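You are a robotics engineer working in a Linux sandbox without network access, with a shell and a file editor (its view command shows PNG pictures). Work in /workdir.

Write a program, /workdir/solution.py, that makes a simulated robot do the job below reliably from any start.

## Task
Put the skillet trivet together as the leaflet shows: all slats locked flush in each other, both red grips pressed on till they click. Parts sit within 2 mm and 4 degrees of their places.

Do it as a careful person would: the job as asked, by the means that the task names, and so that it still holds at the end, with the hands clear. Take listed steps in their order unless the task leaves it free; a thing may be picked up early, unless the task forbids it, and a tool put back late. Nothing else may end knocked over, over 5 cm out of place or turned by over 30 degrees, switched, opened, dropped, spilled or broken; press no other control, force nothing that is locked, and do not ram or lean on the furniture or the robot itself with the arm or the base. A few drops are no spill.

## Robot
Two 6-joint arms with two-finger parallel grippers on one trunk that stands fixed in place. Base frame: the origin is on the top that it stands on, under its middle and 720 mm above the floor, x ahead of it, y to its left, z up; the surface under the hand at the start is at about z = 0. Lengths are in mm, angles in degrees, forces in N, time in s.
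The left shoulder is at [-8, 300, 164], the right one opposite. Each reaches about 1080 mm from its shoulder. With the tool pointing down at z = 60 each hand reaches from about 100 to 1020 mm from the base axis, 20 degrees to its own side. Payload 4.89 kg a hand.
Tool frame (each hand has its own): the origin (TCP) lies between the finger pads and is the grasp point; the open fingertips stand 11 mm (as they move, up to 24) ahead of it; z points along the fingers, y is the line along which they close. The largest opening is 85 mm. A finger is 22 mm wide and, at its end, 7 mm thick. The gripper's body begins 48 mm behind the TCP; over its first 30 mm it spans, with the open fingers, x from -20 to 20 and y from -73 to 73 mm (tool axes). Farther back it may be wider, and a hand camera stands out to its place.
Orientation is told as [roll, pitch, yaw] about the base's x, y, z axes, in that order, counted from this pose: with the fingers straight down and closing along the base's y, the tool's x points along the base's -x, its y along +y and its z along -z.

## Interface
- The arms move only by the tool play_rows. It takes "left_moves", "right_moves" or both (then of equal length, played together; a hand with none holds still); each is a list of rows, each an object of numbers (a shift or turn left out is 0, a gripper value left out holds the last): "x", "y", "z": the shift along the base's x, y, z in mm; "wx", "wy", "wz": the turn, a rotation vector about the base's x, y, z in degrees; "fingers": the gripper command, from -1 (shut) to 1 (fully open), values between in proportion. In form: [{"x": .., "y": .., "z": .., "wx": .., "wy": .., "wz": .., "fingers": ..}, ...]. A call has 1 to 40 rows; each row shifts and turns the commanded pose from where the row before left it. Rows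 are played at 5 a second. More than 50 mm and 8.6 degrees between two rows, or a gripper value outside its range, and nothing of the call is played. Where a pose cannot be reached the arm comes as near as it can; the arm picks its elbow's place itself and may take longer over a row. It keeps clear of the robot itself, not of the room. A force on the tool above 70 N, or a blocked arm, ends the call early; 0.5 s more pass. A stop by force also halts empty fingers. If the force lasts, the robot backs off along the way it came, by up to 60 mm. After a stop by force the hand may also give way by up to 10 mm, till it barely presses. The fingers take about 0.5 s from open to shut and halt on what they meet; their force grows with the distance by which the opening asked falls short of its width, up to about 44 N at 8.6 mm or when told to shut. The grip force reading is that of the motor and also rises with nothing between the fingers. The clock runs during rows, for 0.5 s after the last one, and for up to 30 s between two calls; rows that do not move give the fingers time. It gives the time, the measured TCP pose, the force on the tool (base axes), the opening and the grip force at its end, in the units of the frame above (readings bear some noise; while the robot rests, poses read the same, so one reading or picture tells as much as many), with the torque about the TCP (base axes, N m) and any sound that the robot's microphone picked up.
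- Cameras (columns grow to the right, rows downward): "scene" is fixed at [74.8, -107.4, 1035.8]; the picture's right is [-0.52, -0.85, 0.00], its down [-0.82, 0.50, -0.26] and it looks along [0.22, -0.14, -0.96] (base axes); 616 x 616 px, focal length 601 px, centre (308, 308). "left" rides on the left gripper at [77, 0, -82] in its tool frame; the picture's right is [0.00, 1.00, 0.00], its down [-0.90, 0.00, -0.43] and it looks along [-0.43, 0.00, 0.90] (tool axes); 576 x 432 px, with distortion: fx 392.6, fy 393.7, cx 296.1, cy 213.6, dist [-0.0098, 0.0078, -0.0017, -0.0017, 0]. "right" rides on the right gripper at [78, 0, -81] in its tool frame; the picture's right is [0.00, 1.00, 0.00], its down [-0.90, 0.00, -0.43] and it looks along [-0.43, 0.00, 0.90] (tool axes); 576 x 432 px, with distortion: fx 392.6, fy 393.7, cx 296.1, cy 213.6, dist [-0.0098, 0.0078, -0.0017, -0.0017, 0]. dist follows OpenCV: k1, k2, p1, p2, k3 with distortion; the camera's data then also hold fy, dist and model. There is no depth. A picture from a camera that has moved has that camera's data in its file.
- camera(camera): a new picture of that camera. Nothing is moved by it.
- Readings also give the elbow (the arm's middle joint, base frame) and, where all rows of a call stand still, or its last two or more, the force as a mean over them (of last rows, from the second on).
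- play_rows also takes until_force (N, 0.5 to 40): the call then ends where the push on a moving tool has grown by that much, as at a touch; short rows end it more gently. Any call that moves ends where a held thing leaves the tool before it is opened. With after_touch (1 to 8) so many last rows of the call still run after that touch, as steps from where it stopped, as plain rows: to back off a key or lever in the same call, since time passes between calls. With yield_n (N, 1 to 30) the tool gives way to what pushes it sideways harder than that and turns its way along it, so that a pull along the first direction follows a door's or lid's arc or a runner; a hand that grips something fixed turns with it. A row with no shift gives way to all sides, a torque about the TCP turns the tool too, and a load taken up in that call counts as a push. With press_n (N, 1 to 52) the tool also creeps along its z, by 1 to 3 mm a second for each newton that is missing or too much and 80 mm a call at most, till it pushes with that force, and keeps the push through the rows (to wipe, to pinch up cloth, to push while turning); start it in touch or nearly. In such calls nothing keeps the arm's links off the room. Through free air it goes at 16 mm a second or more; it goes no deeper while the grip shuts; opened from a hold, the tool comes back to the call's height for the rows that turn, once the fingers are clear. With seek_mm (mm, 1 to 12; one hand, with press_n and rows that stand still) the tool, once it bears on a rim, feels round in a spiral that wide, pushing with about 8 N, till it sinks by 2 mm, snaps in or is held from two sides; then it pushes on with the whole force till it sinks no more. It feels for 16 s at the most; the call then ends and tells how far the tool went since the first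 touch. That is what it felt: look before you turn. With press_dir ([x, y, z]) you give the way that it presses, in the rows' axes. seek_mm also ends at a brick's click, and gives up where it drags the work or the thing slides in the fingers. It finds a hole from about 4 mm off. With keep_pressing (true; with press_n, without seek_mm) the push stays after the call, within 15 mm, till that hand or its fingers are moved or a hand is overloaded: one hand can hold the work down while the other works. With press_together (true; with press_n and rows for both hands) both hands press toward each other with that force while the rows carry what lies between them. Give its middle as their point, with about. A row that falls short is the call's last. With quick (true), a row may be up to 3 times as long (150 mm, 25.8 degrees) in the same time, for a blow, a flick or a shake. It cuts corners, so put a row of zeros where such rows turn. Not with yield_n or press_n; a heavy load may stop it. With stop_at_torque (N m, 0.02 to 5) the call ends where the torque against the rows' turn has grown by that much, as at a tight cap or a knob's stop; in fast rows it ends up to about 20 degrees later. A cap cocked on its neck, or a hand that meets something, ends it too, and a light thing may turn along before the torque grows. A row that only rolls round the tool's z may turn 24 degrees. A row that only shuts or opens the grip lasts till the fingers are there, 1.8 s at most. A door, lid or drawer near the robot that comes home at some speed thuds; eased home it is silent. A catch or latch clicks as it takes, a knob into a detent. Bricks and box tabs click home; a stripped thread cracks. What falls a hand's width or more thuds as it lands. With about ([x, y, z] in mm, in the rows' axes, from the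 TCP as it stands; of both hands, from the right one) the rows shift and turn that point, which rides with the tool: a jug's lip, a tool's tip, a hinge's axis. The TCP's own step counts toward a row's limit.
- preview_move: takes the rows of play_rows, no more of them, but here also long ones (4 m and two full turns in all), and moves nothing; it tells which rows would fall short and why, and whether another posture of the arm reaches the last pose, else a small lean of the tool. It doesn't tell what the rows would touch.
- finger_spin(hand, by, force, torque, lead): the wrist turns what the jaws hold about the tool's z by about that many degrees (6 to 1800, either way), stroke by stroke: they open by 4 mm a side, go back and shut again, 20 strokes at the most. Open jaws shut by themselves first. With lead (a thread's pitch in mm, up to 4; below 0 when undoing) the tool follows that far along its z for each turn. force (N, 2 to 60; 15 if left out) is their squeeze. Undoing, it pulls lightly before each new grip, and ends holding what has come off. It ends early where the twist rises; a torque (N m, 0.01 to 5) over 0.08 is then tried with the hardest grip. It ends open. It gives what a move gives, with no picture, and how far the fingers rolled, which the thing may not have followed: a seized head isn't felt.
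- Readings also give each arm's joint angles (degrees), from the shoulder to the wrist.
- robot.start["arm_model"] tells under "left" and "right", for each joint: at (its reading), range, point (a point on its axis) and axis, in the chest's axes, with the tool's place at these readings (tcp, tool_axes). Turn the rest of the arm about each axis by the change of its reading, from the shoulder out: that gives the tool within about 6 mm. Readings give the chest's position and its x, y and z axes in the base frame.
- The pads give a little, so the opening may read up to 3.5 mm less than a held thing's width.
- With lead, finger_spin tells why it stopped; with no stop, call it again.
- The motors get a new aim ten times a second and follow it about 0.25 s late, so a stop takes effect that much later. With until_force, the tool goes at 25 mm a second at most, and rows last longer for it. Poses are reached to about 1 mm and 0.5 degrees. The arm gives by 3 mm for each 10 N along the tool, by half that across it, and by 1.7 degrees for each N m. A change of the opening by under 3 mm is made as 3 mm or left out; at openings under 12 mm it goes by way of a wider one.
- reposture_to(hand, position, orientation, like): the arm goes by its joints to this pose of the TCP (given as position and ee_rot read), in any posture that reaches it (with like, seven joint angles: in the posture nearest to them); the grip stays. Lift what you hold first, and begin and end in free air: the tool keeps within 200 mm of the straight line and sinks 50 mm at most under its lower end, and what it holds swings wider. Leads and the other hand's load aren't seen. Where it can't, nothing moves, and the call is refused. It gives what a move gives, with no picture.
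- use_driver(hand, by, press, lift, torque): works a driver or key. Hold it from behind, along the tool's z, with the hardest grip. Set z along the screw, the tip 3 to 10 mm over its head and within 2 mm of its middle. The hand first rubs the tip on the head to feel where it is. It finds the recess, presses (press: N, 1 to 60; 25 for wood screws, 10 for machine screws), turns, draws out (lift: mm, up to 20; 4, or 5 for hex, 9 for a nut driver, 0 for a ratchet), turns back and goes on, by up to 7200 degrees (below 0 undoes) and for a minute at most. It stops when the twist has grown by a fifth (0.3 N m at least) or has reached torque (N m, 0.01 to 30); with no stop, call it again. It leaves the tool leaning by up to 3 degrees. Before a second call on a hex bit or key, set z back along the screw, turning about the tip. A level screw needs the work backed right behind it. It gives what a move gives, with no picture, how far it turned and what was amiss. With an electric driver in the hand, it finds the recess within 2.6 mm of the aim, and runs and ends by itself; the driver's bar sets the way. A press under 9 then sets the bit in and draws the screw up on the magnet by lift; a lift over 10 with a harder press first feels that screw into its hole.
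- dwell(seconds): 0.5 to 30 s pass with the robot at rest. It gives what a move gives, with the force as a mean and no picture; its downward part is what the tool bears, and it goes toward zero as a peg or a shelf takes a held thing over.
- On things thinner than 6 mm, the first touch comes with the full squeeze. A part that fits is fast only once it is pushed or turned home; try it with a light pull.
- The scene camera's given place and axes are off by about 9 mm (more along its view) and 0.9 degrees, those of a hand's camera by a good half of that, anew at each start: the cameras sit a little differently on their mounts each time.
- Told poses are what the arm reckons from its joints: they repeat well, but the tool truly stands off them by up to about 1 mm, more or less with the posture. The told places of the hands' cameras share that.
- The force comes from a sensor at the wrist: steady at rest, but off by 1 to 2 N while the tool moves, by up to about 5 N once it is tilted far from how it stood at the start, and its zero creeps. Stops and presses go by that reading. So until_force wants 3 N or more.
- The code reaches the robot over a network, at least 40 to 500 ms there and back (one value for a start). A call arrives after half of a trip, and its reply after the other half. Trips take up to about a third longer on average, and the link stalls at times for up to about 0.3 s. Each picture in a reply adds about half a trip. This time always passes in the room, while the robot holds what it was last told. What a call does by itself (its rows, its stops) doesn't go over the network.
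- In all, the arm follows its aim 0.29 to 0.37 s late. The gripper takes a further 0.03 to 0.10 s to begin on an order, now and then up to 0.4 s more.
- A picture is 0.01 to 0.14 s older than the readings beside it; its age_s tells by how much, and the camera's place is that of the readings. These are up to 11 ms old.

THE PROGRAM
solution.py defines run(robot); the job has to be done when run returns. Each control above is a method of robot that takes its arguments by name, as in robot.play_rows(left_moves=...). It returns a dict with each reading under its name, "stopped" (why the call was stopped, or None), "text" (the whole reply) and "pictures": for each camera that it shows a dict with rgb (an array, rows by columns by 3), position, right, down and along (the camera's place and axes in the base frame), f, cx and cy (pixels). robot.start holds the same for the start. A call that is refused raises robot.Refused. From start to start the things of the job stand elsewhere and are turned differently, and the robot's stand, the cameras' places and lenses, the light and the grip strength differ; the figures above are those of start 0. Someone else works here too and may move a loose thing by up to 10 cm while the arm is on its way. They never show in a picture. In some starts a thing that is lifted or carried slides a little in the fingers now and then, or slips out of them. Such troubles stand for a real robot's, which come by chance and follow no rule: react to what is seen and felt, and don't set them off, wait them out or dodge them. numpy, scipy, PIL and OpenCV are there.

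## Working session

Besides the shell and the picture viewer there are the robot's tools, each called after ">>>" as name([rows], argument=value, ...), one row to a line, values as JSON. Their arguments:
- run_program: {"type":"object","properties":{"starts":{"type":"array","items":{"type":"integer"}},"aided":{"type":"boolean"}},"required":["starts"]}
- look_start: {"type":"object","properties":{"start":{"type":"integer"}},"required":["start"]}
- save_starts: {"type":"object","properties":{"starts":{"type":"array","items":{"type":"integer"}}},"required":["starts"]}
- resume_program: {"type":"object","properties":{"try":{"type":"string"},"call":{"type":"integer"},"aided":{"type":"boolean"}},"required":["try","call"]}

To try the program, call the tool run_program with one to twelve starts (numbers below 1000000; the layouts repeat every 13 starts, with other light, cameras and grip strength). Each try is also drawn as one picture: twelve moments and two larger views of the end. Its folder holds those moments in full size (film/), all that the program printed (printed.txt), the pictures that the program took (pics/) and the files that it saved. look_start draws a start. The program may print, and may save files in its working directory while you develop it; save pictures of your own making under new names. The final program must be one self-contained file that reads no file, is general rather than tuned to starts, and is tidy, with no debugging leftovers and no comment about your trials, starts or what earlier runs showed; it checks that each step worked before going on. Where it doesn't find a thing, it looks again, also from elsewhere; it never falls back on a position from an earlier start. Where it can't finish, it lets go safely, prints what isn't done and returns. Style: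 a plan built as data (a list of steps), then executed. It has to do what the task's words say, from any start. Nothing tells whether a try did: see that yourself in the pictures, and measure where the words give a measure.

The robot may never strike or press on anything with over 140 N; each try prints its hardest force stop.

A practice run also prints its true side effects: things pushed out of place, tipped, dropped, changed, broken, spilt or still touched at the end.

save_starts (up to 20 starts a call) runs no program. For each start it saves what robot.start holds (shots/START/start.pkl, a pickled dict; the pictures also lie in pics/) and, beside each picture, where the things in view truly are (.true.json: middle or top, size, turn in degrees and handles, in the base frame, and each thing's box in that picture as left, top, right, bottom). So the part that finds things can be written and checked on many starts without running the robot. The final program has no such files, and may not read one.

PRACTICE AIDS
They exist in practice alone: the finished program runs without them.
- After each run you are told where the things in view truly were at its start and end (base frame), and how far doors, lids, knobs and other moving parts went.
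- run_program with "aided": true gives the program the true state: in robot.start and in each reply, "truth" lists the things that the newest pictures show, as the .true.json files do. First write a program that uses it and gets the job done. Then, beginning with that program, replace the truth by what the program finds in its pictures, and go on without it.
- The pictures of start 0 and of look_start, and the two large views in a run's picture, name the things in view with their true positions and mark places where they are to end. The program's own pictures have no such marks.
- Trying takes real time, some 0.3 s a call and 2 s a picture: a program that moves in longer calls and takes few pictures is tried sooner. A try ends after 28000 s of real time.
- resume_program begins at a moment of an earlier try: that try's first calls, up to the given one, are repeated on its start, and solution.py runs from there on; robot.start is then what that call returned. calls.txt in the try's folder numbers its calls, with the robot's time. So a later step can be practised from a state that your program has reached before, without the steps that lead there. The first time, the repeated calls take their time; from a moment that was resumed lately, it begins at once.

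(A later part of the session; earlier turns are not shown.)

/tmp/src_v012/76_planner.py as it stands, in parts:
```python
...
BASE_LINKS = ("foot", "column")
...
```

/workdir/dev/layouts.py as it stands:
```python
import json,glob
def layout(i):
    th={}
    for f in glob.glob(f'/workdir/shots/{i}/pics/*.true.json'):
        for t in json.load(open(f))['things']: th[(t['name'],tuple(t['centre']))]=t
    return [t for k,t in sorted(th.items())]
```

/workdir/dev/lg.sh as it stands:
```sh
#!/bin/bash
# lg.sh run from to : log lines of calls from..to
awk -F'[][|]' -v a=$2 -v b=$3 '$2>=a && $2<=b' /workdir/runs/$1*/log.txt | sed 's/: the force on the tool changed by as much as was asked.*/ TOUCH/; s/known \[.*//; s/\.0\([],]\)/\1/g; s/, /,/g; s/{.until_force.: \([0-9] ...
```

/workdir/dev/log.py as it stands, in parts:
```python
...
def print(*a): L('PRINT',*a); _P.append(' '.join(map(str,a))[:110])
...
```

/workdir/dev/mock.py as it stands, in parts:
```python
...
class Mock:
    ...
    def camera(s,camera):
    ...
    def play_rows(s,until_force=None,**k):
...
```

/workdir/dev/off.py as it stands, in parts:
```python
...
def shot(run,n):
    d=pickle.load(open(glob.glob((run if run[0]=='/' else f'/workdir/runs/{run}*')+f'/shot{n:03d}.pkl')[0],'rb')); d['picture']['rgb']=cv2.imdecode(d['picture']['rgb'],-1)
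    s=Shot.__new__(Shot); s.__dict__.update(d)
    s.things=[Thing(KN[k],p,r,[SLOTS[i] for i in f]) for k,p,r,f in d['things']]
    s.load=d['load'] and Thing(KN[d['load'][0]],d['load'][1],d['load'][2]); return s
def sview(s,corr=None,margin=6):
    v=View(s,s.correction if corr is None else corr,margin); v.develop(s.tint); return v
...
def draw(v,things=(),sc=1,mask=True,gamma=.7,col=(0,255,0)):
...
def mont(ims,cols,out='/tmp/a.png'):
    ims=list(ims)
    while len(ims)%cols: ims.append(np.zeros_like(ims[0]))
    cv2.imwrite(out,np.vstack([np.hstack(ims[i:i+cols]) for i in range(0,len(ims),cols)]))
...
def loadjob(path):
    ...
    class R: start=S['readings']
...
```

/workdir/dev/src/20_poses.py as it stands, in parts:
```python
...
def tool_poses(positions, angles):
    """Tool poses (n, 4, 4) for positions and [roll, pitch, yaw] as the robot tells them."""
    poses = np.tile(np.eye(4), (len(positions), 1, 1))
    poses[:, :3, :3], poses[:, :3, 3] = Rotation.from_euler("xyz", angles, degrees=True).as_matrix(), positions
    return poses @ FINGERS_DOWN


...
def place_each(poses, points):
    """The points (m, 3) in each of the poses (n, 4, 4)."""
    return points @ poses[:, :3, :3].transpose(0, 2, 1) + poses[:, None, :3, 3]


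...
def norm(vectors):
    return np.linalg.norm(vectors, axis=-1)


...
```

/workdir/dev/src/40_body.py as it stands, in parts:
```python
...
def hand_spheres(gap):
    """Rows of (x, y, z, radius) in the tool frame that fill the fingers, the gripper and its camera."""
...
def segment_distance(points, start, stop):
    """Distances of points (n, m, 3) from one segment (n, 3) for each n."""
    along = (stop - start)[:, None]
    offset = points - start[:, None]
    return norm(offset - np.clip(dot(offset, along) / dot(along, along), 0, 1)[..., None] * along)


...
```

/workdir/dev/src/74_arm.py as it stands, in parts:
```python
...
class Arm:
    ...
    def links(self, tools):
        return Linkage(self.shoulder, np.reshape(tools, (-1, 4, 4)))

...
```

>>> resume_program(try="013_start9", call=303, aided=true)

```text
start 9: the program ran to its end; ended at 493 s after 10 calls; force stops 0; side effects: none; picture: runs/014_start9/film.png
truly, at the start (base frame, mm): trivet plate middle [271.0, -359.0, 10.0], turned -90.0 degrees; short pale slat middle [201.0, -66.0, 11.0], turned -91.0 degrees; short dark slat middle [-25.0, -608.0, 11.0], turned 60.0 degrees; long pale slat middle [225.0, -658.0, 11.0], turned -92.0 degrees; long dark slat middle [147.0, -69.0, 11.0], turned -90.0 degrees; long pale slat middle [12.0, -212.0, 11.0], turned 93.0 degrees; long dark slat middle [167.0, -641.0, 11.0], turned -87.0 degrees; long pale slat middle [324.0, -641.0, 11.0], turned -93.0 degrees; long dark slat middle [110.0, -88.0, 11.0], turned 89.0 degrees; long pale slat middle [403.0, -4.0, 11.0], turned -174.0 degrees; long dark slat middle [383.0, -658.0, 11.0], turned -93.0 degrees; short pale slat middle [274.0, -618.0, 11.0], turned -101.0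 degrees; short dark slat middle [263.0, -15.0, 11.0], turned -80.0 degrees; trivet grip middle [328.0, -108.0, 10.0], turned 170.0 degrees; trivet grip middle [501.0, -607.0, 10.0], turned 32.0 degrees; pillar middle [377.0, 120.0, 75.0], turned -90.0 degrees
truly, at the end (base frame, mm): trivet plate middle [271.0, -359.0, 10.0], turned -90.0 degrees; short pale slat middle [186.0, -358.0, 19.0], turned -90.0 degrees; short dark slat middle [-25.0, -608.0, 11.0], turned 60.0 degrees; long pale slat middle [322.0, -359.0, 19.0], turned -90.0 degrees; long dark slat middle [272.0, -308.0, 19.0], turned 180.0 degrees; long pale slat middle [288.0, -359.0, 19.0], turned 90.0 degrees; long dark slat middle [167.0, -641.0, 11.0], turned -87.0 degrees; long pale slat middle [254.0, -359.0, 19.0], turned -90.0 degrees; long dark slat middle [110.0, -88.0, 11.0], turned 89.0 degrees; long pale slat middle [220.0, -359.0, 19.0], turned -90.0 degrees; long dark slat middle [383.0, -658.0, 11.0], turned -93.0 degrees; short pale slat middle [356.0, -360.0, 19.0], turned -90.0 degrees; short dark slat middle [263.0, -15.0, 11.0], turned -80.0 degrees; trivet grip middle [328.0, -108.0, 10.0], turned 170.0 degrees; trivet grip middle [501.0, -607.0, 10.0], turned 32.0 degrees; leaflet middle [532.0, -320.0, 133.0], turned -91.0 degrees
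[306.2, -307.7, 55.6]
start [306.2, -307.7, 55.8] [0.3, -0.3, -0.4] 11.9  [([272.0, -308.0, 34.0], 0, [22.0, 45.0])]
open [306.2, -307.7, 55.7] [0.6, -0.5, 0.2] 16.1  [([272.0, -308.0, 27.0], 16, [14.0, 39.0])]
shut [305.8, -308.3, 56.2] [0.8, -3.0, 0.1] 11.2  [([272.0, -308.0, 25.0], 9, [13.0, 37.0])]
open [306.8, -307.9, 55.1] [-0.1, -0.5, 0.1] 15.0  [([272.0, -308.0, 19.0], 0, [8.0, 30.0])]
shut [306.8, -307.9, 55.1] [0.1, -0.6, 0.1] 0.0  [([272.0, -308.0, 19.0], 0, [8.0, 30.0])]
```

```bash
cd /workdir; cat > solution.py <<'E'
import numpy as np
def run(robot):
    S={'x':0.0}
    def go(tag,rows,pic=True,**k):
        r=robot.play_rows(left_moves=rows,**k)
        T=robot.camera(camera='scene')['truth'] if pic else []
        print(tag,r['left_position'],r['left_ft_force'],r['left_finger_gap'],(r['stopped'] or '')[:190],[(t['centre'],t['tilt'],t['foot_top_z']) for t in T if 'long dark' in t['name'] and abs(t['centre'][1]+308)<30 and abs(t['centre'][0]-272)<30 or 'plate' in t['name']])
        return r
    f=lambda g:[{'fingers':2*g/85-1},S,S]
    go('start',[{'y':2.5},S])
    for k in range(2):
        go('open',f(15.5)); r=go('shut',f(0))
        if r['left_finger_gap']<8: return
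    go('open',f(15.5)); go('up',[{'z':4.4},S],False); r=go('shut',f(0))
    r=go('seek',[S,S],press_n=10,seek_mm=4,press_dir=[0,0,-1]); print(r['text'][:500],r['clock'])
    go('open',f(15.5)); r=go('shut',f(0))
E
```

```text
(no output)
```

>>> resume_program(try="013_start9", call=303, aided=true)

```text
start 9: the program ran to its end; ended at 489 s after 6 calls; force stops 0; side effects: tv dark1 is still touched; picture: runs/015_start9/film.png
truly, at the start (base frame, mm): trivet plate middle [271.0, -359.0, 10.0], turned -90.0 degrees; short pale slat middle [201.0, -66.0, 11.0], turned -91.0 degrees; short dark slat middle [-25.0, -608.0, 11.0], turned 60.0 degrees; long pale slat middle [225.0, -658.0, 11.0], turned -92.0 degrees; long dark slat middle [147.0, -69.0, 11.0], turned -90.0 degrees; long pale slat middle [12.0, -212.0, 11.0], turned 93.0 degrees; long dark slat middle [167.0, -641.0, 11.0], turned -87.0 degrees; long pale slat middle [324.0, -641.0, 11.0], turned -93.0 degrees; long dark slat middle [110.0, -88.0, 11.0], turned 89.0 degrees; long pale slat middle [403.0, -4.0, 11.0], turned -174.0 degrees; long dark slat middle [383.0, -658.0, 11.0], turned -93.0 degrees; short pale slat middle [274.0, -618.0, 11.0], turned -101.0 degrees; short dark slat middle [263.0, -15.0, 11.0], turned -80.0 degrees; trivet grip middle [328.0, -108.0, 10.0], turned 170.0 degrees; trivet grip middle [501.0, -607.0, 10.0], turned 32.0 degrees; pillar middle [377.0, 120.0, 75.0], turned -90.0 degrees
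truly, at the end (base frame, mm): trivet plate middle [271.0, -359.0, 10.0], turned -90.0 degrees; short pale slat middle [186.0, -358.0, 19.0], turned -90.0 degrees; short dark slat middle [-25.0, -608.0, 11.0], turned 60.0 degrees; long pale slat middle [322.0, -359.0, 19.0], turned -90.0 degrees; long dark slat middle [272.0, -303.0, 27.0], turned 180.0 degrees; long pale slat middle [288.0, -359.0, 19.0], turned 90.0 degrees; long dark slat middle [167.0, -641.0, 11.0], turned -87.0 degrees; long pale slat middle [254.0, -359.0, 19.0], turned -90.0 degrees; long dark slat middle [110.0, -88.0, 11.0], turned 89.0 degrees; long pale slat middle [220.0, -359.0, 19.0], turned -90.0 degrees; long dark slat middle [383.0, -658.0, 11.0], turned -93.0 degrees; short pale slat middle [356.0, -360.0, 19.0], turned -90.0 degrees; short dark slat middle [263.0, -15.0, 11.0], turned -80.0 degrees; trivet grip middle [328.0, -108.0, 10.0], turned 170.0 degrees; leaflet middle [532.0, -320.0, 133.0], turned -91.0 degrees
start [306.3, -305.5, 55.7] [0.3, -0.5, -0.1] 11.9  [([271.0, -359.0, 10.0], 0, [0.0, 19.0]), ([271.0, -306.0, 34.0], 0, [22.0, 45.0])]
open [306.2, -305.5, 55.5] [0.4, -0.4, 0.2] 16.1  [([271.0, -359.0, 10.0], 0, [0.0, 19.0]), ([271.0, -304.0, 27.0], 46, [15.0, 38.0])]
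shut [306.2, -307.0, 60.3] [0.0, -2.9, 8.4] 0.0  [([271.0, -359.0, 10.0], 0, [0.0, 19.0]), ([272.0, -303.0, 27.0], 49, [15.0, 38.0])]
```

```bash
cd /workdir; grep -h "FITTING_DEPTH =" /tmp/src_v012/*.py; grep -E "PRINT" runs/012_start*/log.txt | grep -i "dark" | sed 's/runs.012_//; s/.log.txt//' | cut -c1-150 | head -30; cat > /tmp/t.py <<'E'
exec(open('/workdir/dev/off.py').read())
import re
for run in sorted(glob.glob('/workdir/runs/01[23]_start*')):
    out=[]
    for f in sorted(glob.glob(run+'/shot*.pkl')):
        d=pickle.load(open(f,'rb'))
        if not d.get('load') or not d['truth']: continue
        P=d['tool']@d['load'][1]; n={'red grip':'trivet grip'}.get(d['load'][0],d['load'][0])
        c=[t for t in d['truth'] if t['name']==n and norm(np.array(t['centre'])-P[:3,3])<15]
        if c:
            dz=c[0]['centre'][2]-P[2,3]
            if dz<-1.6 or c[0]['tilt']>1: out.append(f"{f[-7:-4]}{n.split()[1][0]}:{dz:.1f}/{c[0]['tilt']}")
    print(run[-12:],out)
E
python3 /tmp/t.py
```

```text
FITTING_DEPTH = {"pale": 13.0, "dark": 7.5, "red": 12.0}    # how far down a part the fingers may go to seat it
start10:[286|421] PRINT seat part 7, a long dark slat: the long dark slat isn't where it lay
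start10:[430|632] PRINT seat part 10, a long dark slat: the long dark slat isn't where it lay
start11:[286|424] PRINT seat part 7, a long dark slat: the long dark slat slipped out of the right hand
start11:[324|472] PRINT seat part 8, a long dark slat: the long dark slat slipped out of the left hand
start12:[384|722] PRINT seat part 10, a long dark slat: the long dark slat slipped out of the left hand
start2:[496|889] PRINT seat part 12, a short dark slat: the short dark slat doesn't sit well in the fingers
start2:[499|891] PRINT seat part 12, a short dark slat: the short dark slat doesn't sit well in the fingers
start2:[502|893] PRINT seat part 12, a short dark slat: the short dark slat doesn't sit well in the fingers
start2:[505|894] PRINT seat part 12, a short dark slat: the short dark slat doesn't sit well in the fingers
start3:[291|414] PRINT seat part 8, a long dark slat: the long dark slat slipped out of the left hand
start3:[335|536] PRINT seat part 8, a long dark slat: stopped in row 2 (left hand): the held thing left the tool; the commanded pose is now the measur
start3:[346|552] PRINT seat part 8, a long dark slat: the long dark slat doesn't sit well in the fingers
start3:[349|553] PRINT seat part 8, a long dark slat: the long dark slat doesn't sit well in the fingers
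start3:[352|554] PRINT seat part 8, a long dark slat: the long dark slat doesn't sit well in the fingers
start3:[352|554] PRINT Not done: seat part 8, a long dark slat; seat part 9, a long dark slat; seat part 10, a long dark slat; seat part 11, a short d
start5:[213|418] PRINT seat part 7, a long dark slat: the long dark slat isn't where it lay
start5:[240|464] PRINT seat part 7, a long dark slat: stopped in row 2 (right hand): the held thing left the tool; the commanded pose is now the measu
start5:[252|486] PRINT seat part 7, a long dark slat: the long dark slat didn't go into its slot
start5:[261|499] PRINT seat part 7, a long dark slat: the long dark slat didn't go into its slot
start5:[270|511] PRINT seat part 7, a long dark slat: the long dark slat didn't go into its slot
start5:[270|511] PRINT Not done: seat part 7, a long dark slat; seat part 8, a long dark slat; seat part 9, a long dark slat; seat part 10, a long dar
start6:[464|820] PRINT seat part 12, a short dark slat: the short dark slat isn't where it lay
start7:[380|749] PRINT seat part 8, a long dark slat: the long dark slat slipped out of the right hand
start8:[363|562] PRINT seat part 9, a long dark slat: the fingers didn't get hold of the long dark slat
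start9:[653|1177] PRINT Not done: seat part 5, a short pale slat; seat part 6, a short pale slat; seat part 7, a long dark slat; seat part 8, a long d
s/012_start0 ['053d:0.6/2', '056d:-0.3/2', '059d:-0.2/2', '073d:0.8/2']
s/012_start1 []
/012_start10 ['054d:-1.9/2']
/012_start11 ['050d:-2.1/2', '059d:0.4/90']
/012_start12 ['067d:-0.5/90']
s/012_start2 ['035p:-2.5/2', '072d:-1.5/2', '073d:-1.2/2', '074d:-1.0/2', '075d:-1.1/2', '076d:-1.8/2']
s/012_start3 []
s/012_start5 ['038d:-3.3/3', '039d:-3.3/4']
s/012_start6 ['040p:-2.3/2', '056p:-2.2/0', '059d:-2.0/2', '068d:-1.2/2', '077d:-0.3/90']
s/012_start7 ['023p:-3.7/2', '077d:0.1/90', '086g:-1.9/4', '087g:-1.7/4']
s/012_start8 []
s/012_start9 []
s/013_start0 ['062d:-10.3/15']
/013_start11 ['042p:-3.4/0', '051p:-0.2/2', '076d:-2.4/0', '081g:4.7/6', '083g:-0.7/2', '084g:-0.4/22', '085g:-0.9/2']
/013_start12 []
s/013_start3 ['025p:-1.0/2', '052d:-4.9/5', '053d:-4.5/31', '054d:-4.7/6', '057d:0.2/2']
s/013_start4 []
s/013_start5 ['052d:-3.0/3', '058d:-1.6/2', '065d:-9.2/18']
s/013_start6 ['048d:-3.5/3', '067g:-2.9/19']
s/013_start7 ['029p:-5.3/5']
s/013_start8 ['060g:6.1/17']
s/013_start9 ['027p:-2.9/3']
```

```bash
cd /workdir
cat > solution.py <<'E'
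import numpy as np
def run(robot):
    S={'x':0.0}; P={'p':np.array(robot.start['left_position']),'t':robot.start['clock']}
    def go(tag,rows,pic=False,**k):
        r=robot.play_rows(left_moves=rows,**k); P['p']=np.array(r['left_position'])
        T=robot.camera(camera='scene')['truth'] if pic else []
        if tag: print(tag,r['left_position'],r['left_ft_force'],r['left_finger_gap'],f"{r['clock']-P['t']:.0f}s",(r['stopped'] or '').replace('the force on the tool changed by as much as was asked','TOUCH')[:170 if 'seek_mm' in k else 45],[(t['centre'],t['tilt']) for t in T if 'long dark' in t['name'] and abs(t['centre'][1]+308)<30 and abs(t['centre'][0]-272)<30 or 'plate' in t['name']] or '')
        P['t']=r['clock']; return r
    def to(x,y,z):
        for q in ([P['p'][0],P['p'][1],z+9],[x+4,y+4,z+9],[x,y,z]): go('',[dict(zip('xyz',map(float,np.array(q)-P['p']))),S])
    def lower(tag,z,F=14,**k):
        d=z-P['p'][2]; n=int(np.ceil(abs(d)/2.5)); return go(tag,[{'z':float(d/n)}]*n,until_force=F,**k)
    f=lambda g:[{'fingers':2*g/85-1},S,S]
    D=[0,0,-1]
    for dy in (0,1.1,2.2,-2.2,-4.4):
        to(312.3,-307.7+dy,70); lower(f'low{dy}',55.2)
        if P['p'][2]>60: r=go(' seek',[S,S],True,press_n=10,seek_mm=4,press_dir=D)
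    print(r['text'][:400])
    to(312.3,-306.8,70); lower('low',55.2)
    if P['p'][2]>60: r=go(' seek',[S,S],True,press_n=10,seek_mm=4,press_dir=D)
    go('open',f(19),True); go('',[{'z':float(59.2-P['p'][2])},S]); go('shut',f(0),True)
    go('slide',[{'x':-1.5}]*4+[S]*3,True,press_n=6,press_dir=D); lower('low',53,12,pic=True)
    for dx,dy in ((2.5,0),(0,2.2),(-3.3,0)):
        go('',[{'z':8.},S]); to(306.3+dx,-307.7+dy,72); lower(f'low{dx},{dy}',53,14)
        if P['p'][2]>56.5: r=go(' seek',[S,S],True,press_n=10,seek_mm=4,press_dir=D)
    go('open',f(22),True)
E
```

```text
(no output)
```

>>> resume_program(try="013_start9", call=303, aided=true)

```text
start 9: the program ran to its end; ended at 583 s after 60 calls; force stops 0; side effects: none; picture: runs/016_start9/film.png
truly, at the start (base frame, mm): trivet plate middle [271.0, -359.0, 10.0], turned -90.0 degrees; short pale slat middle [201.0, -66.0, 11.0], turned -91.0 degrees; short dark slat middle [-25.0, -608.0, 11.0], turned 60.0 degrees; long pale slat middle [225.0, -658.0, 11.0], turned -92.0 degrees; long dark slat middle [147.0, -69.0, 11.0], turned -90.0 degrees; long pale slat middle [12.0, -212.0, 11.0], turned 93.0 degrees; long dark slat middle [167.0, -641.0, 11.0], turned -87.0 degrees; long pale slat middle [324.0, -641.0, 11.0], turned -93.0 degrees; long dark slat middle [110.0, -88.0, 11.0], turned 89.0 degrees; long pale slat middle [403.0, -4.0, 11.0], turned -174.0 degrees; long dark slat middle [383.0, -658.0, 11.0], turned -93.0 degrees; short pale slat middle [274.0, -618.0, 11.0], turned -101.0 degrees; short dark slat middle [263.0, -15.0, 11.0], turned -80.0 degrees; trivet grip middle [328.0, -108.0, 10.0], turned 170.0 degrees; trivet grip middle [501.0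, -607.0, 10.0], turned 32.0 degrees; pillar middle [377.0, 120.0, 75.0], turned -90.0 degrees
truly, at the end (base frame, mm): trivet plate middle [271.0, -359.0, 10.0], turned -90.0 degrees; short pale slat middle [186.0, -358.0, 19.0], turned -90.0 degrees; short dark slat middle [-25.0, -608.0, 11.0], turned 60.0 degrees; long pale slat middle [322.0, -360.0, 19.0], turned -90.0 degrees; long dark slat middle [271.0, -308.0, 19.0], turned 180.0 degrees; long pale slat middle [288.0, -359.0, 19.0], turned 90.0 degrees; long dark slat middle [167.0, -641.0, 11.0], turned -87.0 degrees; long pale slat middle [254.0, -359.0, 19.0], turned -90.0 degrees; long dark slat middle [110.0, -88.0, 11.0], turned 89.0 degrees; long pale slat middle [220.0, -359.0, 19.0], turned -90.0 degrees; long dark slat middle [383.0, -658.0, 11.0], turned -93.0 degrees; short pale slat middle [356.0, -360.0, 19.0], turned -90.0 degrees; short dark slat middle [263.0, -15.0, 11.0], turned -80.0 degrees; trivet grip middle [328.0, -108.0, 10.0], turned 170.0 degrees; trivet grip middle [501.0, -607.0, 10.0], turned 32.0 degrees; leaflet middle [532.0, -320.0, 133.0], turned -91.0 degrees
.9] [-0.1, -0.6, 1.2] 11.9 5s stopped in row 2 (left hand): it sank and bears again, or is held from two sides; the commanded pose is now the measured one [([271.0, -359.0, 10.0], 0), ([278.0, -308.0, 33.0], 1)]
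low-2.2 [312.4, -308.8, 55.9] [-0.1, 4.8, 1.7] 11.9 2s  
low-4.4 [312.2, -312.8, 62.8] [0.6, -0.5, 0.8] 11.9 2s stopped in row 6 (left hand): TOUCH; the comm 
 seek [311.4, -308.2, 53.7] [-0.1, -0.1, 0.7] 11.9 9s stopped in row 2 (left hand): it sank and bears again, or is held from two sides; the commanded pose is now the measured one [([271.0, -359.0, 10.0], 0), ([277.0, -309.0, 32.0], 0)]
clock: 526.8
left_position: [311.4, -308.2, 53.7]
left_ee_rot: [-0.1, -0.7, 179.5]
left_ft_force: [-0.1, -0.1, 0.7]
left_mean force: [-0.61, -0.23, 7.05]
left_ft_torque: [0.02, -0.04, 0.0]
left_finger_gap: 11.9
left_gripper_force: 36.7
left_joint angles: [60.7, 45.7, 0.0, 69.1, 114.3, 89.4, -119.7]
left_elbow: [203.0, 151.1, 461.0]
right_position: [355.9, -368.3, 500.1]
right_ee_rot: [0.1, 0.0, 17
low [311.7, -307.1, 55.7] [0.5, -2.8, 0.6] 11.9 2s  
open [311.6, -307.1, 55.6] [0.0, -0.5, -0.3] 18.9 2s  [([271.0, -359.0, 10.0], 0), ([277.0, -308.0, 30.0], 0)]
shut [311.6, -307.3, 58.6] [-0.3, -0.5, -0.2] 11.9 2s  [([271.0, -359.0, 10.0], 0), ([277.0, -308.0, 30.0], 0)]
slide [305.7, -307.6, 53.3] [0.1, -1.1, 0.5] 11.9 2s  [([271.0, -359.0, 10.0], 0), ([271.0, -308.0, 25.0], 0)]
low [305.8, -307.6, 53.3] [-0.2, -0.7, 0.4] 11.9 1s  [([271.0, -359.0, 10.0], 0), ([271.0, -308.0, 25.0], 0)]
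low2.5,0 [308.5, -308.0, 58.6] [-1.9, 2.7, 10.3] 11.9 2s  
 seek [306.8, -308.0, 47.6] [-0.4, -0.3, 1.0] 11.9 5s stopped in row 2 (left hand): it sank and bears again, or is held from two sides; the commanded pose is now the measured one [([271.0, -359.0, 10.0], 0), ([272.0, -308.0, 19.0], 0)]
low0,2.2 [306.7, -305.0, 58.4] [-1.9, 2.4, 10.7] 11.9 2s  
 seek [305.8, -306.9, 47.4] [0.1, -0.9, 0.9] 11.9 5s stopped in row 2 (left hand): it sank and bears again, or is held from two sides; the commanded pose is now the measured one [([271.0, -359.0, 10.0], 0), ([271.0, -308.0, 19.0], 0)]
low-3.3,0 [302.4, -307.5, 58.0] [-1.1, 2.4, 9.9] 11.9 2s  
 seek [305.8, -306.3, 46.7] [-0.2, -1.0, 1.5] 11.9 6s stopped in row 2 (left hand): it sank and bears again, or is held from two sides; the commanded pose is now the measured one [([271.0, -359.0, 10.0], 0), ([271.0, -308.0, 19.0], 0)]
open [305.8, -306.3, 46.7] [-0.2, -0.6, 0.0] 22.0 2s  [([271.0, -359.0, 10.0], 0), ([271.0, -308.0, 19.0], 0)]
```

```bash
cd /workdir; head -5 runs/016_start9/printed.txt | cut -c1-220; W=170 dev/lg.sh 013_start11 92 108 | grep -v -E "parts|plate N"; W=170 dev/lg.sh 013_start11 286 292 | grep -v -E "parts|plate N"
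```

```text
low0 [312.6, -307.8, 55.6] [0.1, -1.3, -0.1] 11.9 2s  
low1.1 [312.1, -307.3, 56.0] [0.6, -4.1, 1.6] 11.9 2s  
low2.2 [312.2, -305.2, 62.9] [-0.3, -0.4, 0.8] 11.9 2s stopped in row 7 (left hand): TOUCH; the comm 
 seek [313.0, -307.4, 53.9] [-0.1, -0.6, 1.2] 11.9 5s stopped in row 2 (left hand): it sank and bears again, or is held from two sides; the commanded pose is now the measured one [([271.0, -359.0, 10.0], 0), ([278.0, -30
low-2.2 [312.4, -308.8, 55.9] [-0.1, 4.8, 1.7] 11.9 2s  
[93|148]   r 13  [256.4,146.6,339.5] [0.2,0,135.6] F [0.3,0.4,0.8] gap 85.2  
[94|148] SHOT 24 right [256.4,146.6,339.5,0.2,0,135.6]
[94|148]    + sps(140.3,193.5,11.0)@-54.4 err[1.3,-0.5,-0.4]
[94|148] SURVEY done 14
[94|148] STEP seat part 1,a long pale slat
[95|150]   l 3  [567.2,235,380.1] [0,0.1,-166.2] F [0.3,-0.6,-0.8] gap 26.0  
[97|153]   r 11  [597.5,-110.5,379.9] [0.1,0.1,95] F [0.1,0.7,0.8] gap 85.2  
[97|153]   park right True 0.2s
[99|156]   l 11  [409.6,227.8,79] [-0.1,0,-87.1] F [0.1,-0.1,0] gap 26.0  
[100|156] SHOT 25 left [409.6,227.8,79,-0.1,0,-87.1]
[101|158]   l 2  [408.3,226.2,79.2] [-0.1,0,-87.1] F [0.4,-0.5,-0.9] gap 26.0  
[102|159]   l 2  [410,227.6,79.2] [-0.1,0,-87.1] F [0.5,-0.4,-0.1] gap 26.0  
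[103|160]   l 2  [408.8,227.4,79.1] [-0.1,0,-87.1] F [0.3,-0.2,-0.1] gap 26.0  
[103|160]    - lps(411.1,193.2,11.0)@92.7 lost 1
[104|163]   l 10 uf8 [408.4,227.7,32.8] [-0.1,0,-87.1] F [1,-0.8,0] gap 26.0  
[105|164]   l 3  [408.3,227.6,33.1] [-0.1,0,-87.1] F [-0.1,0.1,1.5] gap 12.0 stopped in row 1 (left hand): the force on the tool passed its limit at 70 N (the readings ar
[105|164] PRINT seat part 1,a long pale slat: stopped in row 1 (left hand): the force on the tool passed its limit at 70 N (the readings are from after the stop); the com
[106|165]   l 3  [408.4,227.6,33.1] [-0.1,0,-87.1] F [0.4,-0.4,-0.1] gap 18.0  
[107|167]   l 4  [408.2,227.5,110.4] [-0.1,0,-87.1] F [0.1,-0.1,-0.1] gap 18.0  
[107|167]   route left [567.4,235.2,380,0,0,-78.2] 3 True 0.0s
[286|428] SHOT 44 left [202.9,-457.6,81.5,0.2,10,94.8]
[287|429]   l 2  [203.1,-457.6,81.6] [0.2,10.1,94.8] F [0.2,0.7,0] gap 26.0  
[288|430]   l 2  [203.1,-457.6,81.6] [0.2,10.1,94.8] F [0.2,0.8,0.2] gap 26.0  
[289|431]   l 2  [203.1,-457.6,81.6] [0.2,10.1,94.8] F [0.1,0.8,0.1] gap 26.0  
[290|433]   l 2  [203.1,-457.6,81.6] [0.2,10.1,94.8] F [0.3,0.6,0.2] gap 26.0  
[290|433]    - sps(198.3,-428.5,11.0)@-84.7 lost 1
[291|435]   l 10 uf8 [203.4,-457.7,53.5] [0.2,10.1,94.8] F [0.1,0.1,-0.5] gap 26.0  
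[291|435] PRINT seat part 6,a short pale slat: the fingers met something beside the short pale slat
[292|436]   l 3  [203.4,-457.7,53.5] [0.2,10.1,94.8] F [-0.2,0,-0.5] gap 32.0  
```

```bash
cd /workdir; W=170 dev/lg.sh 013_start11 278 286 | grep -v -E "parts|plate N";  W=170 dev/lg.sh 013_start11 314 324 | grep -v -E "parts|plate N"; W=170 dev/lg.sh 013_start11 346 354 | grep -v -E "parts|plate N"; echo; W=170 dev/lg.sh 013_start7 205 213 | grep -v -E "parts|plate N";  W=170 dev/lg.sh 013_start7 228 233 | grep -v -E "parts|plate N"; echo; W=170 dev/lg.sh 013_start9 72 79 | grep -v -E "parts|plate N"; grep -c PREVIEW runs/013*/log.txt
```

```text
[278|412] SHOT 43 right [322,-104.3,180,0.2,24.2,3.3]
[278|412]    plate 0.72 0.93 p(333.8,-119.2,4.0)@-87.7 err[0.8,0.8,0.3] 
[278|412] CHECK 4 True 1.00 0.85 ends 2,0 [-0.08  0.17  0.04 -0.02 -0.01 -0.12]
[278|412] STEP seat part 6,a short pale slat
[279|415]   l 3  [412.4,124.6,500.4] [-0.1,-0.3,-115.1] F [0.1,-0.6,-0.5] gap 26.0  
[279|415]   route right [217.3,12.2,620,0,0,23] 3 True 0.1s
[281|418]   r 7  [488,-159.5,190.1] [-0.1,7.8,28.9] F [0.4,0.2,0.2] gap 0.0  
[283|421]   r 14  [216.8,12.2,620] [-0.3,0.1,23.2] F [0.1,-0.1,0] gap 0.0  
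[283|421]   park right True 0.4s
[285|428]   l 29  [202.9,-457.6,81.5] [0.2,10,94.8] F [0.2,1,0.2] gap 26.0  
[286|428] SHOT 44 left [202.9,-457.6,81.5,0.2,10,94.8]
[315|471]   l 7  [283.3,-389.6,90.8] [-0.1,-3.4,-15.4] F [-0.3,0.2,0] gap 26.0  
[317|476]   l 17  [202.3,-458,82] [0.1,9.8,93.1] F [0.1,0.1,-0.7] gap 26.0  
[318|476] SHOT 46 left [202.3,-458,82,0.1,9.8,93.1]
[319|477]   l 2  [201.5,-458.3,81.1] [0.1,9.8,93.6] F [0.2,-0.2,-0.5] gap 26.0  
[320|478]   l 2  [201.5,-458.3,81.2] [0.2,9.8,93.6] F [0.2,0,-0.5] gap 26.0  
[321|479]   l 2  [201.5,-458.3,81.2] [0.2,9.8,93.6] F [0.2,-0.1,-0.3] gap 26.0  
[322|480]   l 2  [201.5,-458.3,81.2] [0.2,9.8,93.6] F [0.1,-0.1,-0.4] gap 26.0  
[322|480]    - sps(198.3,-428.6,11.0)@95.3 lost 1
[323|482]   l 10 uf8 [201.5,-458.2,53.5] [0.1,9.8,93.6] F [-0.4,0,-0.3] gap 26.0  
[323|482] PRINT seat part 6,a short pale slat: the fingers met something beside the short pale slat
[324|484]   l 3  [201.5,-458.2,53.5] [0.1,9.8,94.1] F [0,0.4,-0.3] gap 32.0  
[346|515]   l 7  [284.6,-390.1,90.5] [-0.1,-3.2,-15.6] F [-0.1,1.1,-0.8] gap 26.0  
[348|519]   l 17  [202.8,-457.9,81.6] [0,9.7,93] F [0.1,0.6,-0.4] gap 26.0  
[349|519] SHOT 48 left [202.8,-457.9,81.6,-0,9.7,93]
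[350|520]   l 2  [202.8,-457.8,81.6] [0,9.7,93.5] F [0.4,1.5,-0.3] gap 26.0  
[351|521]   l 2  [202.8,-457.8,81.6] [0,9.7,93.5] F [0.3,1.4,-0.4] gap 26.0  
[352|522]   l 2  [202.8,-457.8,81.6] [0,9.7,93.5] F [0.5,1.4,-0.5] gap 26.0  
[353|524]   l 2  [202.8,-457.8,81.6] [0,9.7,93.5] F [0.4,1.5,-0.6] gap 26.0  
[353|524]    - sps(198.4,-428.7,11.0)@95.2 lost 1
[354|526]   l 10 uf8 [203,-457.9,53.7] [0,9.7,93.5] F [-0.2,0.6,0] gap 26.0  
[354|526] PRINT seat part 6,a short pale slat: the fingers met something beside the short pale slat

[205|366]   r 5  [352.8,-94.4,180.1] [-0.2,23.8,86] F [1,0,-0.6] gap 0.0  
[206|366] SHOT 36 right [352.8,-94.4,180.1,-0.2,23.8,86]
[206|366]    plate 0.74 0.90 p(312.3,-114.9,4.0)@88.8 err[0.3,0.1,-0.2] 
[206|366] CHECK 4 True 0.91 0.90 ends 1,0 [-0.25  0.08  0.01 -0.01  0.    0.01]
[206|366] STEP seat part 6,a short pale slat
[207|368]   l 3  [250.1,91.3,619.8] [0,0.1,-69.2] F [0.3,0,0.2] gap 25.9  
[209|371]   r 9  [473.3,-72.4,500.3] [0,-0.1,78] F [-0.2,-0.2,-0.2] gap 0.0  
[209|371]   park right True 0.2s
[211|376]   l 18  [209.5,-395.8,78.7] [0.2,0.1,-85.7] F [0.3,0.1,0.3] gap 25.9  
[212|376] SHOT 37 left [209.5,-395.8,78.7,0.2,0.1,-85.7]
[212|376]    - sps(209.3,-396.3,11.0)@-85.9 lost 1
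[213|380]   l 10 uf8 [209.6,-396.3,36.2] [0.2,0,-85.7] F [0,-0.1,0.5] gap 25.9  
[213|380] PRINT seat part 6,a short pale slat: the fingers met something beside the short pale slat
[229|412]   r 5  [527.2,-149.5,500.2] [0.2,0.3,68.1] F [0.2,-0.5,-0.3] gap 0.0  
[229|412]   park right True 0.2s
[231|417]   l 15  [211.1,-416.2,74.9] [0,-0.1,-86.1] F [0.2,0.2,0.1] gap 25.9  
[232|417] SHOT 39 left [211.1,-416.2,74.9,-0,-0.1,-86.1]
[232|417]    - sps(209.3,-396.1,11.0)@-86.0 lost 1
[233|420]   l 10 uf8 [210.9,-416,40.4] [0,-0.1,-86] F [0.4,-0.2,0.1] gap 25.9  
[233|420] PRINT seat part 6,a short pale slat: the fingers met something beside the short pale slat

[72|114] SHOT 17 left [286.4,-25.5,339.8,0,23.9,-18.3]
[72|114]    plate 0.21 1.00 p(271.6,-358.4,4.0)@-90.3 err[0.6,0.6,-0.3] 
[72|114]    + lds(109.9,-87.9,11.0)@89.5 err[-0.1,0.1,0.5]
[72|114]    + lds(147,-68.6,11.0)@89.6 err[0,0.4,-0.4]
[72|114]    + sps(201,-65.5,11.0)@88.7 err[0,0.5,-0.3]
[72|114]    + sds(262.9,-14.7,11.0)@100.2 err[-0.1,0.3,0.2]
[72|114]    + lps(402.1,-2.9,11.0)@6.6 err[-0.9,1.1,0.6]
[72|114] SURVEY done 14
[72|114] STEP seat part 1,a long pale slat
[73|117]   l 3  [286.7,-25.5,339.8] [0,23.9,-18.3] F [1.9,-0.2,0.5] gap 26.2  
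[75|120]   r 6  [492,-262,380.5] [-0.2,0,-140.9] F [0.7,0.1,0.2] gap 85.0  
[75|120]   park right True 0.9s
[77|126]   l 25  [439.4,1.1,80.8] [0,-10.2,-173.5] F [0.3,-0.5,0.7] gap 26.2  
[78|126] SHOT 18 left [439.4,1.1,80.8,0,-10.2,-173.5]
[78|126]    - lps(402.5,-3,11.0)@6.5 lost 1
[79|130]   l 10 uf8 [440,0.5,46.9] [-0.1,-10.1,-173.4] F [0.4,0.2,2] gap 26.2 stopped in row 10 (left hand) TOUCH
[79|130] PRINT seat part 1,a long pale slat: the fingers met something beside the long pale slat
runs/013_start0/log.txt:1
runs/013_start11/log.txt:10
runs/013_start12/log.txt:28
runs/013_start3/log.txt:0
runs/013_start4/log.txt:0
runs/013_start5/log.txt:2
runs/013_start6/log.txt:1
runs/013_start7/log.txt:1
runs/013_start8/log.txt:9
runs/013_start9/log.txt:2
```

```bash
cd /workdir; W=170 dev/lg.sh 013_start9 80 100 | grep -E "SHOT|\+ |- |PICKED|uf"; cat > /tmp/t.py <<'E'
exec(open('/workdir/dev/off.py').read())
for n in (18,19,20):
    s=shot('013_start9',n); print(n,[(t['name'],t['centre'],t['yaw'],t['size']) for t in s.truth if norm(np.array(t['centre'][:2])-(420,0))<190])
j=loadjob('/workdir/runs/013_start11/survey.pkl'); L,R=j.arms
for p,a in (((203.4,-457.7,53.5),(0.2,10.1,94.8)),((203.1,-457.6,81.6),(0.2,10.1,94.8)),((201.5,-458.2,53.5),(0.1,9.8,93.6)),((209.6,-396.3,36.2),(0.2,0,-85.7)),((210.9,-416,40.4),(0,-.1,-86))):
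    T=tool_poses([p],[a]); h=hand_spheres(26); c=place_each(T,h[:,:3]); o=R.links(R.tool)
    for name in BASE_LINKS:
        a0,b0,r=o.capsules[name]; d=(segment_distance(c,a0,b0)-h[:,3]-r)[0]; print(name,d.min().round(1),h[d.argmin()],end='  ')
    print(L.links(T).angles)
mont([draw(sview(shot('013_start9',n)),[],mask=False) for n in (18,19)],2)
E
python3 /tmp/t.py; grep -h PREVIEW runs/013_start{11,8,12}/log.txt | cut -c1-230 | awk 'NR%5==0'
```

```text
[88|141] SHOT 19 right [381.4,-2,339.7,0.3,12,-131.2]
[88|141]    + lps(448.7,22.1,11.0)@6.3 err[-1.3,1.1,0.3]
[94|149] SHOT 20 left [486,26.1,80.7,0,-10,-173.7]
[95|150]    - lps(449.6,21.8,11.0)@6.2 lost 1
[96|153]   l 10 uf8 [487.6,25.7,35.1] [0,-9.9,-173.7] F [0.6,-0.6,1.1] gap 26.2  
[98|156] PICKED left lps(449.6,21.8,11.0)@6.2 cost 20.5 grasp [37.5,-0,23.7,0,-10,180] open 26
18 [('long pale slat', [403.0, -4.0, 11.0], -174.0, [212.0, 12.0, 22.0]), ('short dark slat', [263.0, -15.0, 11.0], -80.0, [148.0, 12.0, 22.0]), ('trivet grip', [328.0, -108.0, 10.0], 170.0, [22.0, 80.0, 20.0]), ('pillar', [377.0, 120.0, 75.0], -90.0, [18.0, 18.0, 125.0]), ('spindle', [377.0, 180.0, 58.0], -90.0, [28.0, 28.0, 92.0]), ('peg board', [377.0, 180.0, 21.0], -90.0, [170.0, 56.0, 42.0])]
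19 [('long pale slat', [450.0, 21.0, 11.0], -174.0, [212.0, 12.0, 22.0]), ('short dark slat', [263.0, -15.0, 11.0], -80.0, [148.0, 12.0, 22.0]), ('trivet grip', [328.0, -108.0, 10.0], 170.0, [22.0, 80.0, 20.0]), ('pillar', [377.0, 120.0, 75.0], -90.0, [18.0, 18.0, 125.0]), ('spindle', [377.0, 180.0, 58.0], -90.0, [28.0, 28.0, 92.0])]
20 [('long pale slat', [450.0, 21.0, 11.0], -174.0, [212.0, 12.0, 22.0]), ('short dark slat', [263.0, -15.0, 11.0], -80.0, [148.0, 12.0, 22.0]), ('trivet grip', [328.0, -108.0, 10.0], 170.0, [22.0, 80.0, 20.0]), ('pillar', [377.0, 120.0, 75.0], -90.0, [18.0, 18.0, 125.0]), ('spindle', [377.0, 180.0, 58.0], -90.0, [28.0, 28.0, 92.0]), ('peg board', [377.0, 180.0, 21.0], -90.0, [170.0, 56.0, 42.0])]
foot 29.2 [  0.    30.   -23.28  18.  ]  column 16.0 [  0.  50. -76.  21.]  [[ 71.34  58.42  48.15 116.33  87.4  166.34]]
foot 39.1 [  0.    30.   -23.28  18.  ]  column 15.7 [  0.  50. -76.  21.]  [[ 71.35  57.05  46.56 113.38  87.4  166.36]]
foot 27.5 [  0.    30.   -23.28  18.  ]  column 14.2 [  0.  50. -76.  21.]  [[ 71.46  58.63  47.63 115.7   87.39 165.27]]
foot 25.2 [  0. -50. -76.  21.]  column 20.5 [  0. -50. -76.  21.]  [[ 70.38  55.12  54.09 109.26  90.19 -15.32]]
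foot 27.3 [  0. -50. -76.  21.]  column 20.0 [  0. -50. -76.  21.]  [[ 70.68  58.14  47.56 105.8   89.97 -15.32]]
[344|512] PREVIEW left hand would fall short: row 6 (row 6: the arm would meet the other arm; short by 6.0 mm and 5.0 degrees; no clear posture reaches the last pose from here; it does with the tool turned by [-1.0, 14
[542|788] PREVIEW right hand would fall short: row 2 (row 2: the arm would meet the other arm; short by 4.0 mm and 0.0 degrees; no clear posture reaches the last pose from here; it does with the tool turned by [-14.0, 
[564|871] PREVIEW left hand would fall short: row 3 (row 3: the arm would meet the robot's body; short by 24.0 mm and 0.0 degrees; no clear posture reaches the last pose from here)
[76|143] PREVIEW left hand would fall short: row 6 (row 6: the arm would meet the other arm; short by 4.0 mm and 5.0 degrees; no clear posture reaches the last pose from here; it does with the tool turned by [-1.0, -1
[387|716] PREVIEW left hand would fall short: row 1, 2, 3, 4 (row 1: the arm would meet the other arm; short by 15.0 mm and 5.0 degrees; no clear posture reaches the last pose from here; it does with the tool turned by
[452|862] PREVIEW left hand would fall short: row 9, 10, 11, 12, 13 (row 9: the arm would meet the other arm; short by 4.0 mm and 3.0 degrees; another posture of the arm reaches the last pose)
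[673|1306] PREVIEW left hand would fall short: row 11, 12, 13, 14, 15, 16, 17 (row 11: the arm would meet the other arm; short by 39.0 mm and 1.0 degrees; another posture of the arm reaches the last pose)
[767|1464] PREVIEW left hand would fall short: row 2, 3, 4, 5, 6, 7, 8, 9 (row 2: the arm would meet the other arm; short by 4.0 mm and 6.0 degrees; another posture of the arm reaches the last pose)
[961|1832] PREVIEW left hand would fall short: row 7, 8, 9 (row 7: the arm would meet the other arm; short by 7.0 mm and 4.0 degrees; no clear posture reaches the last pose from here; it does with the tool turned by [-1
```

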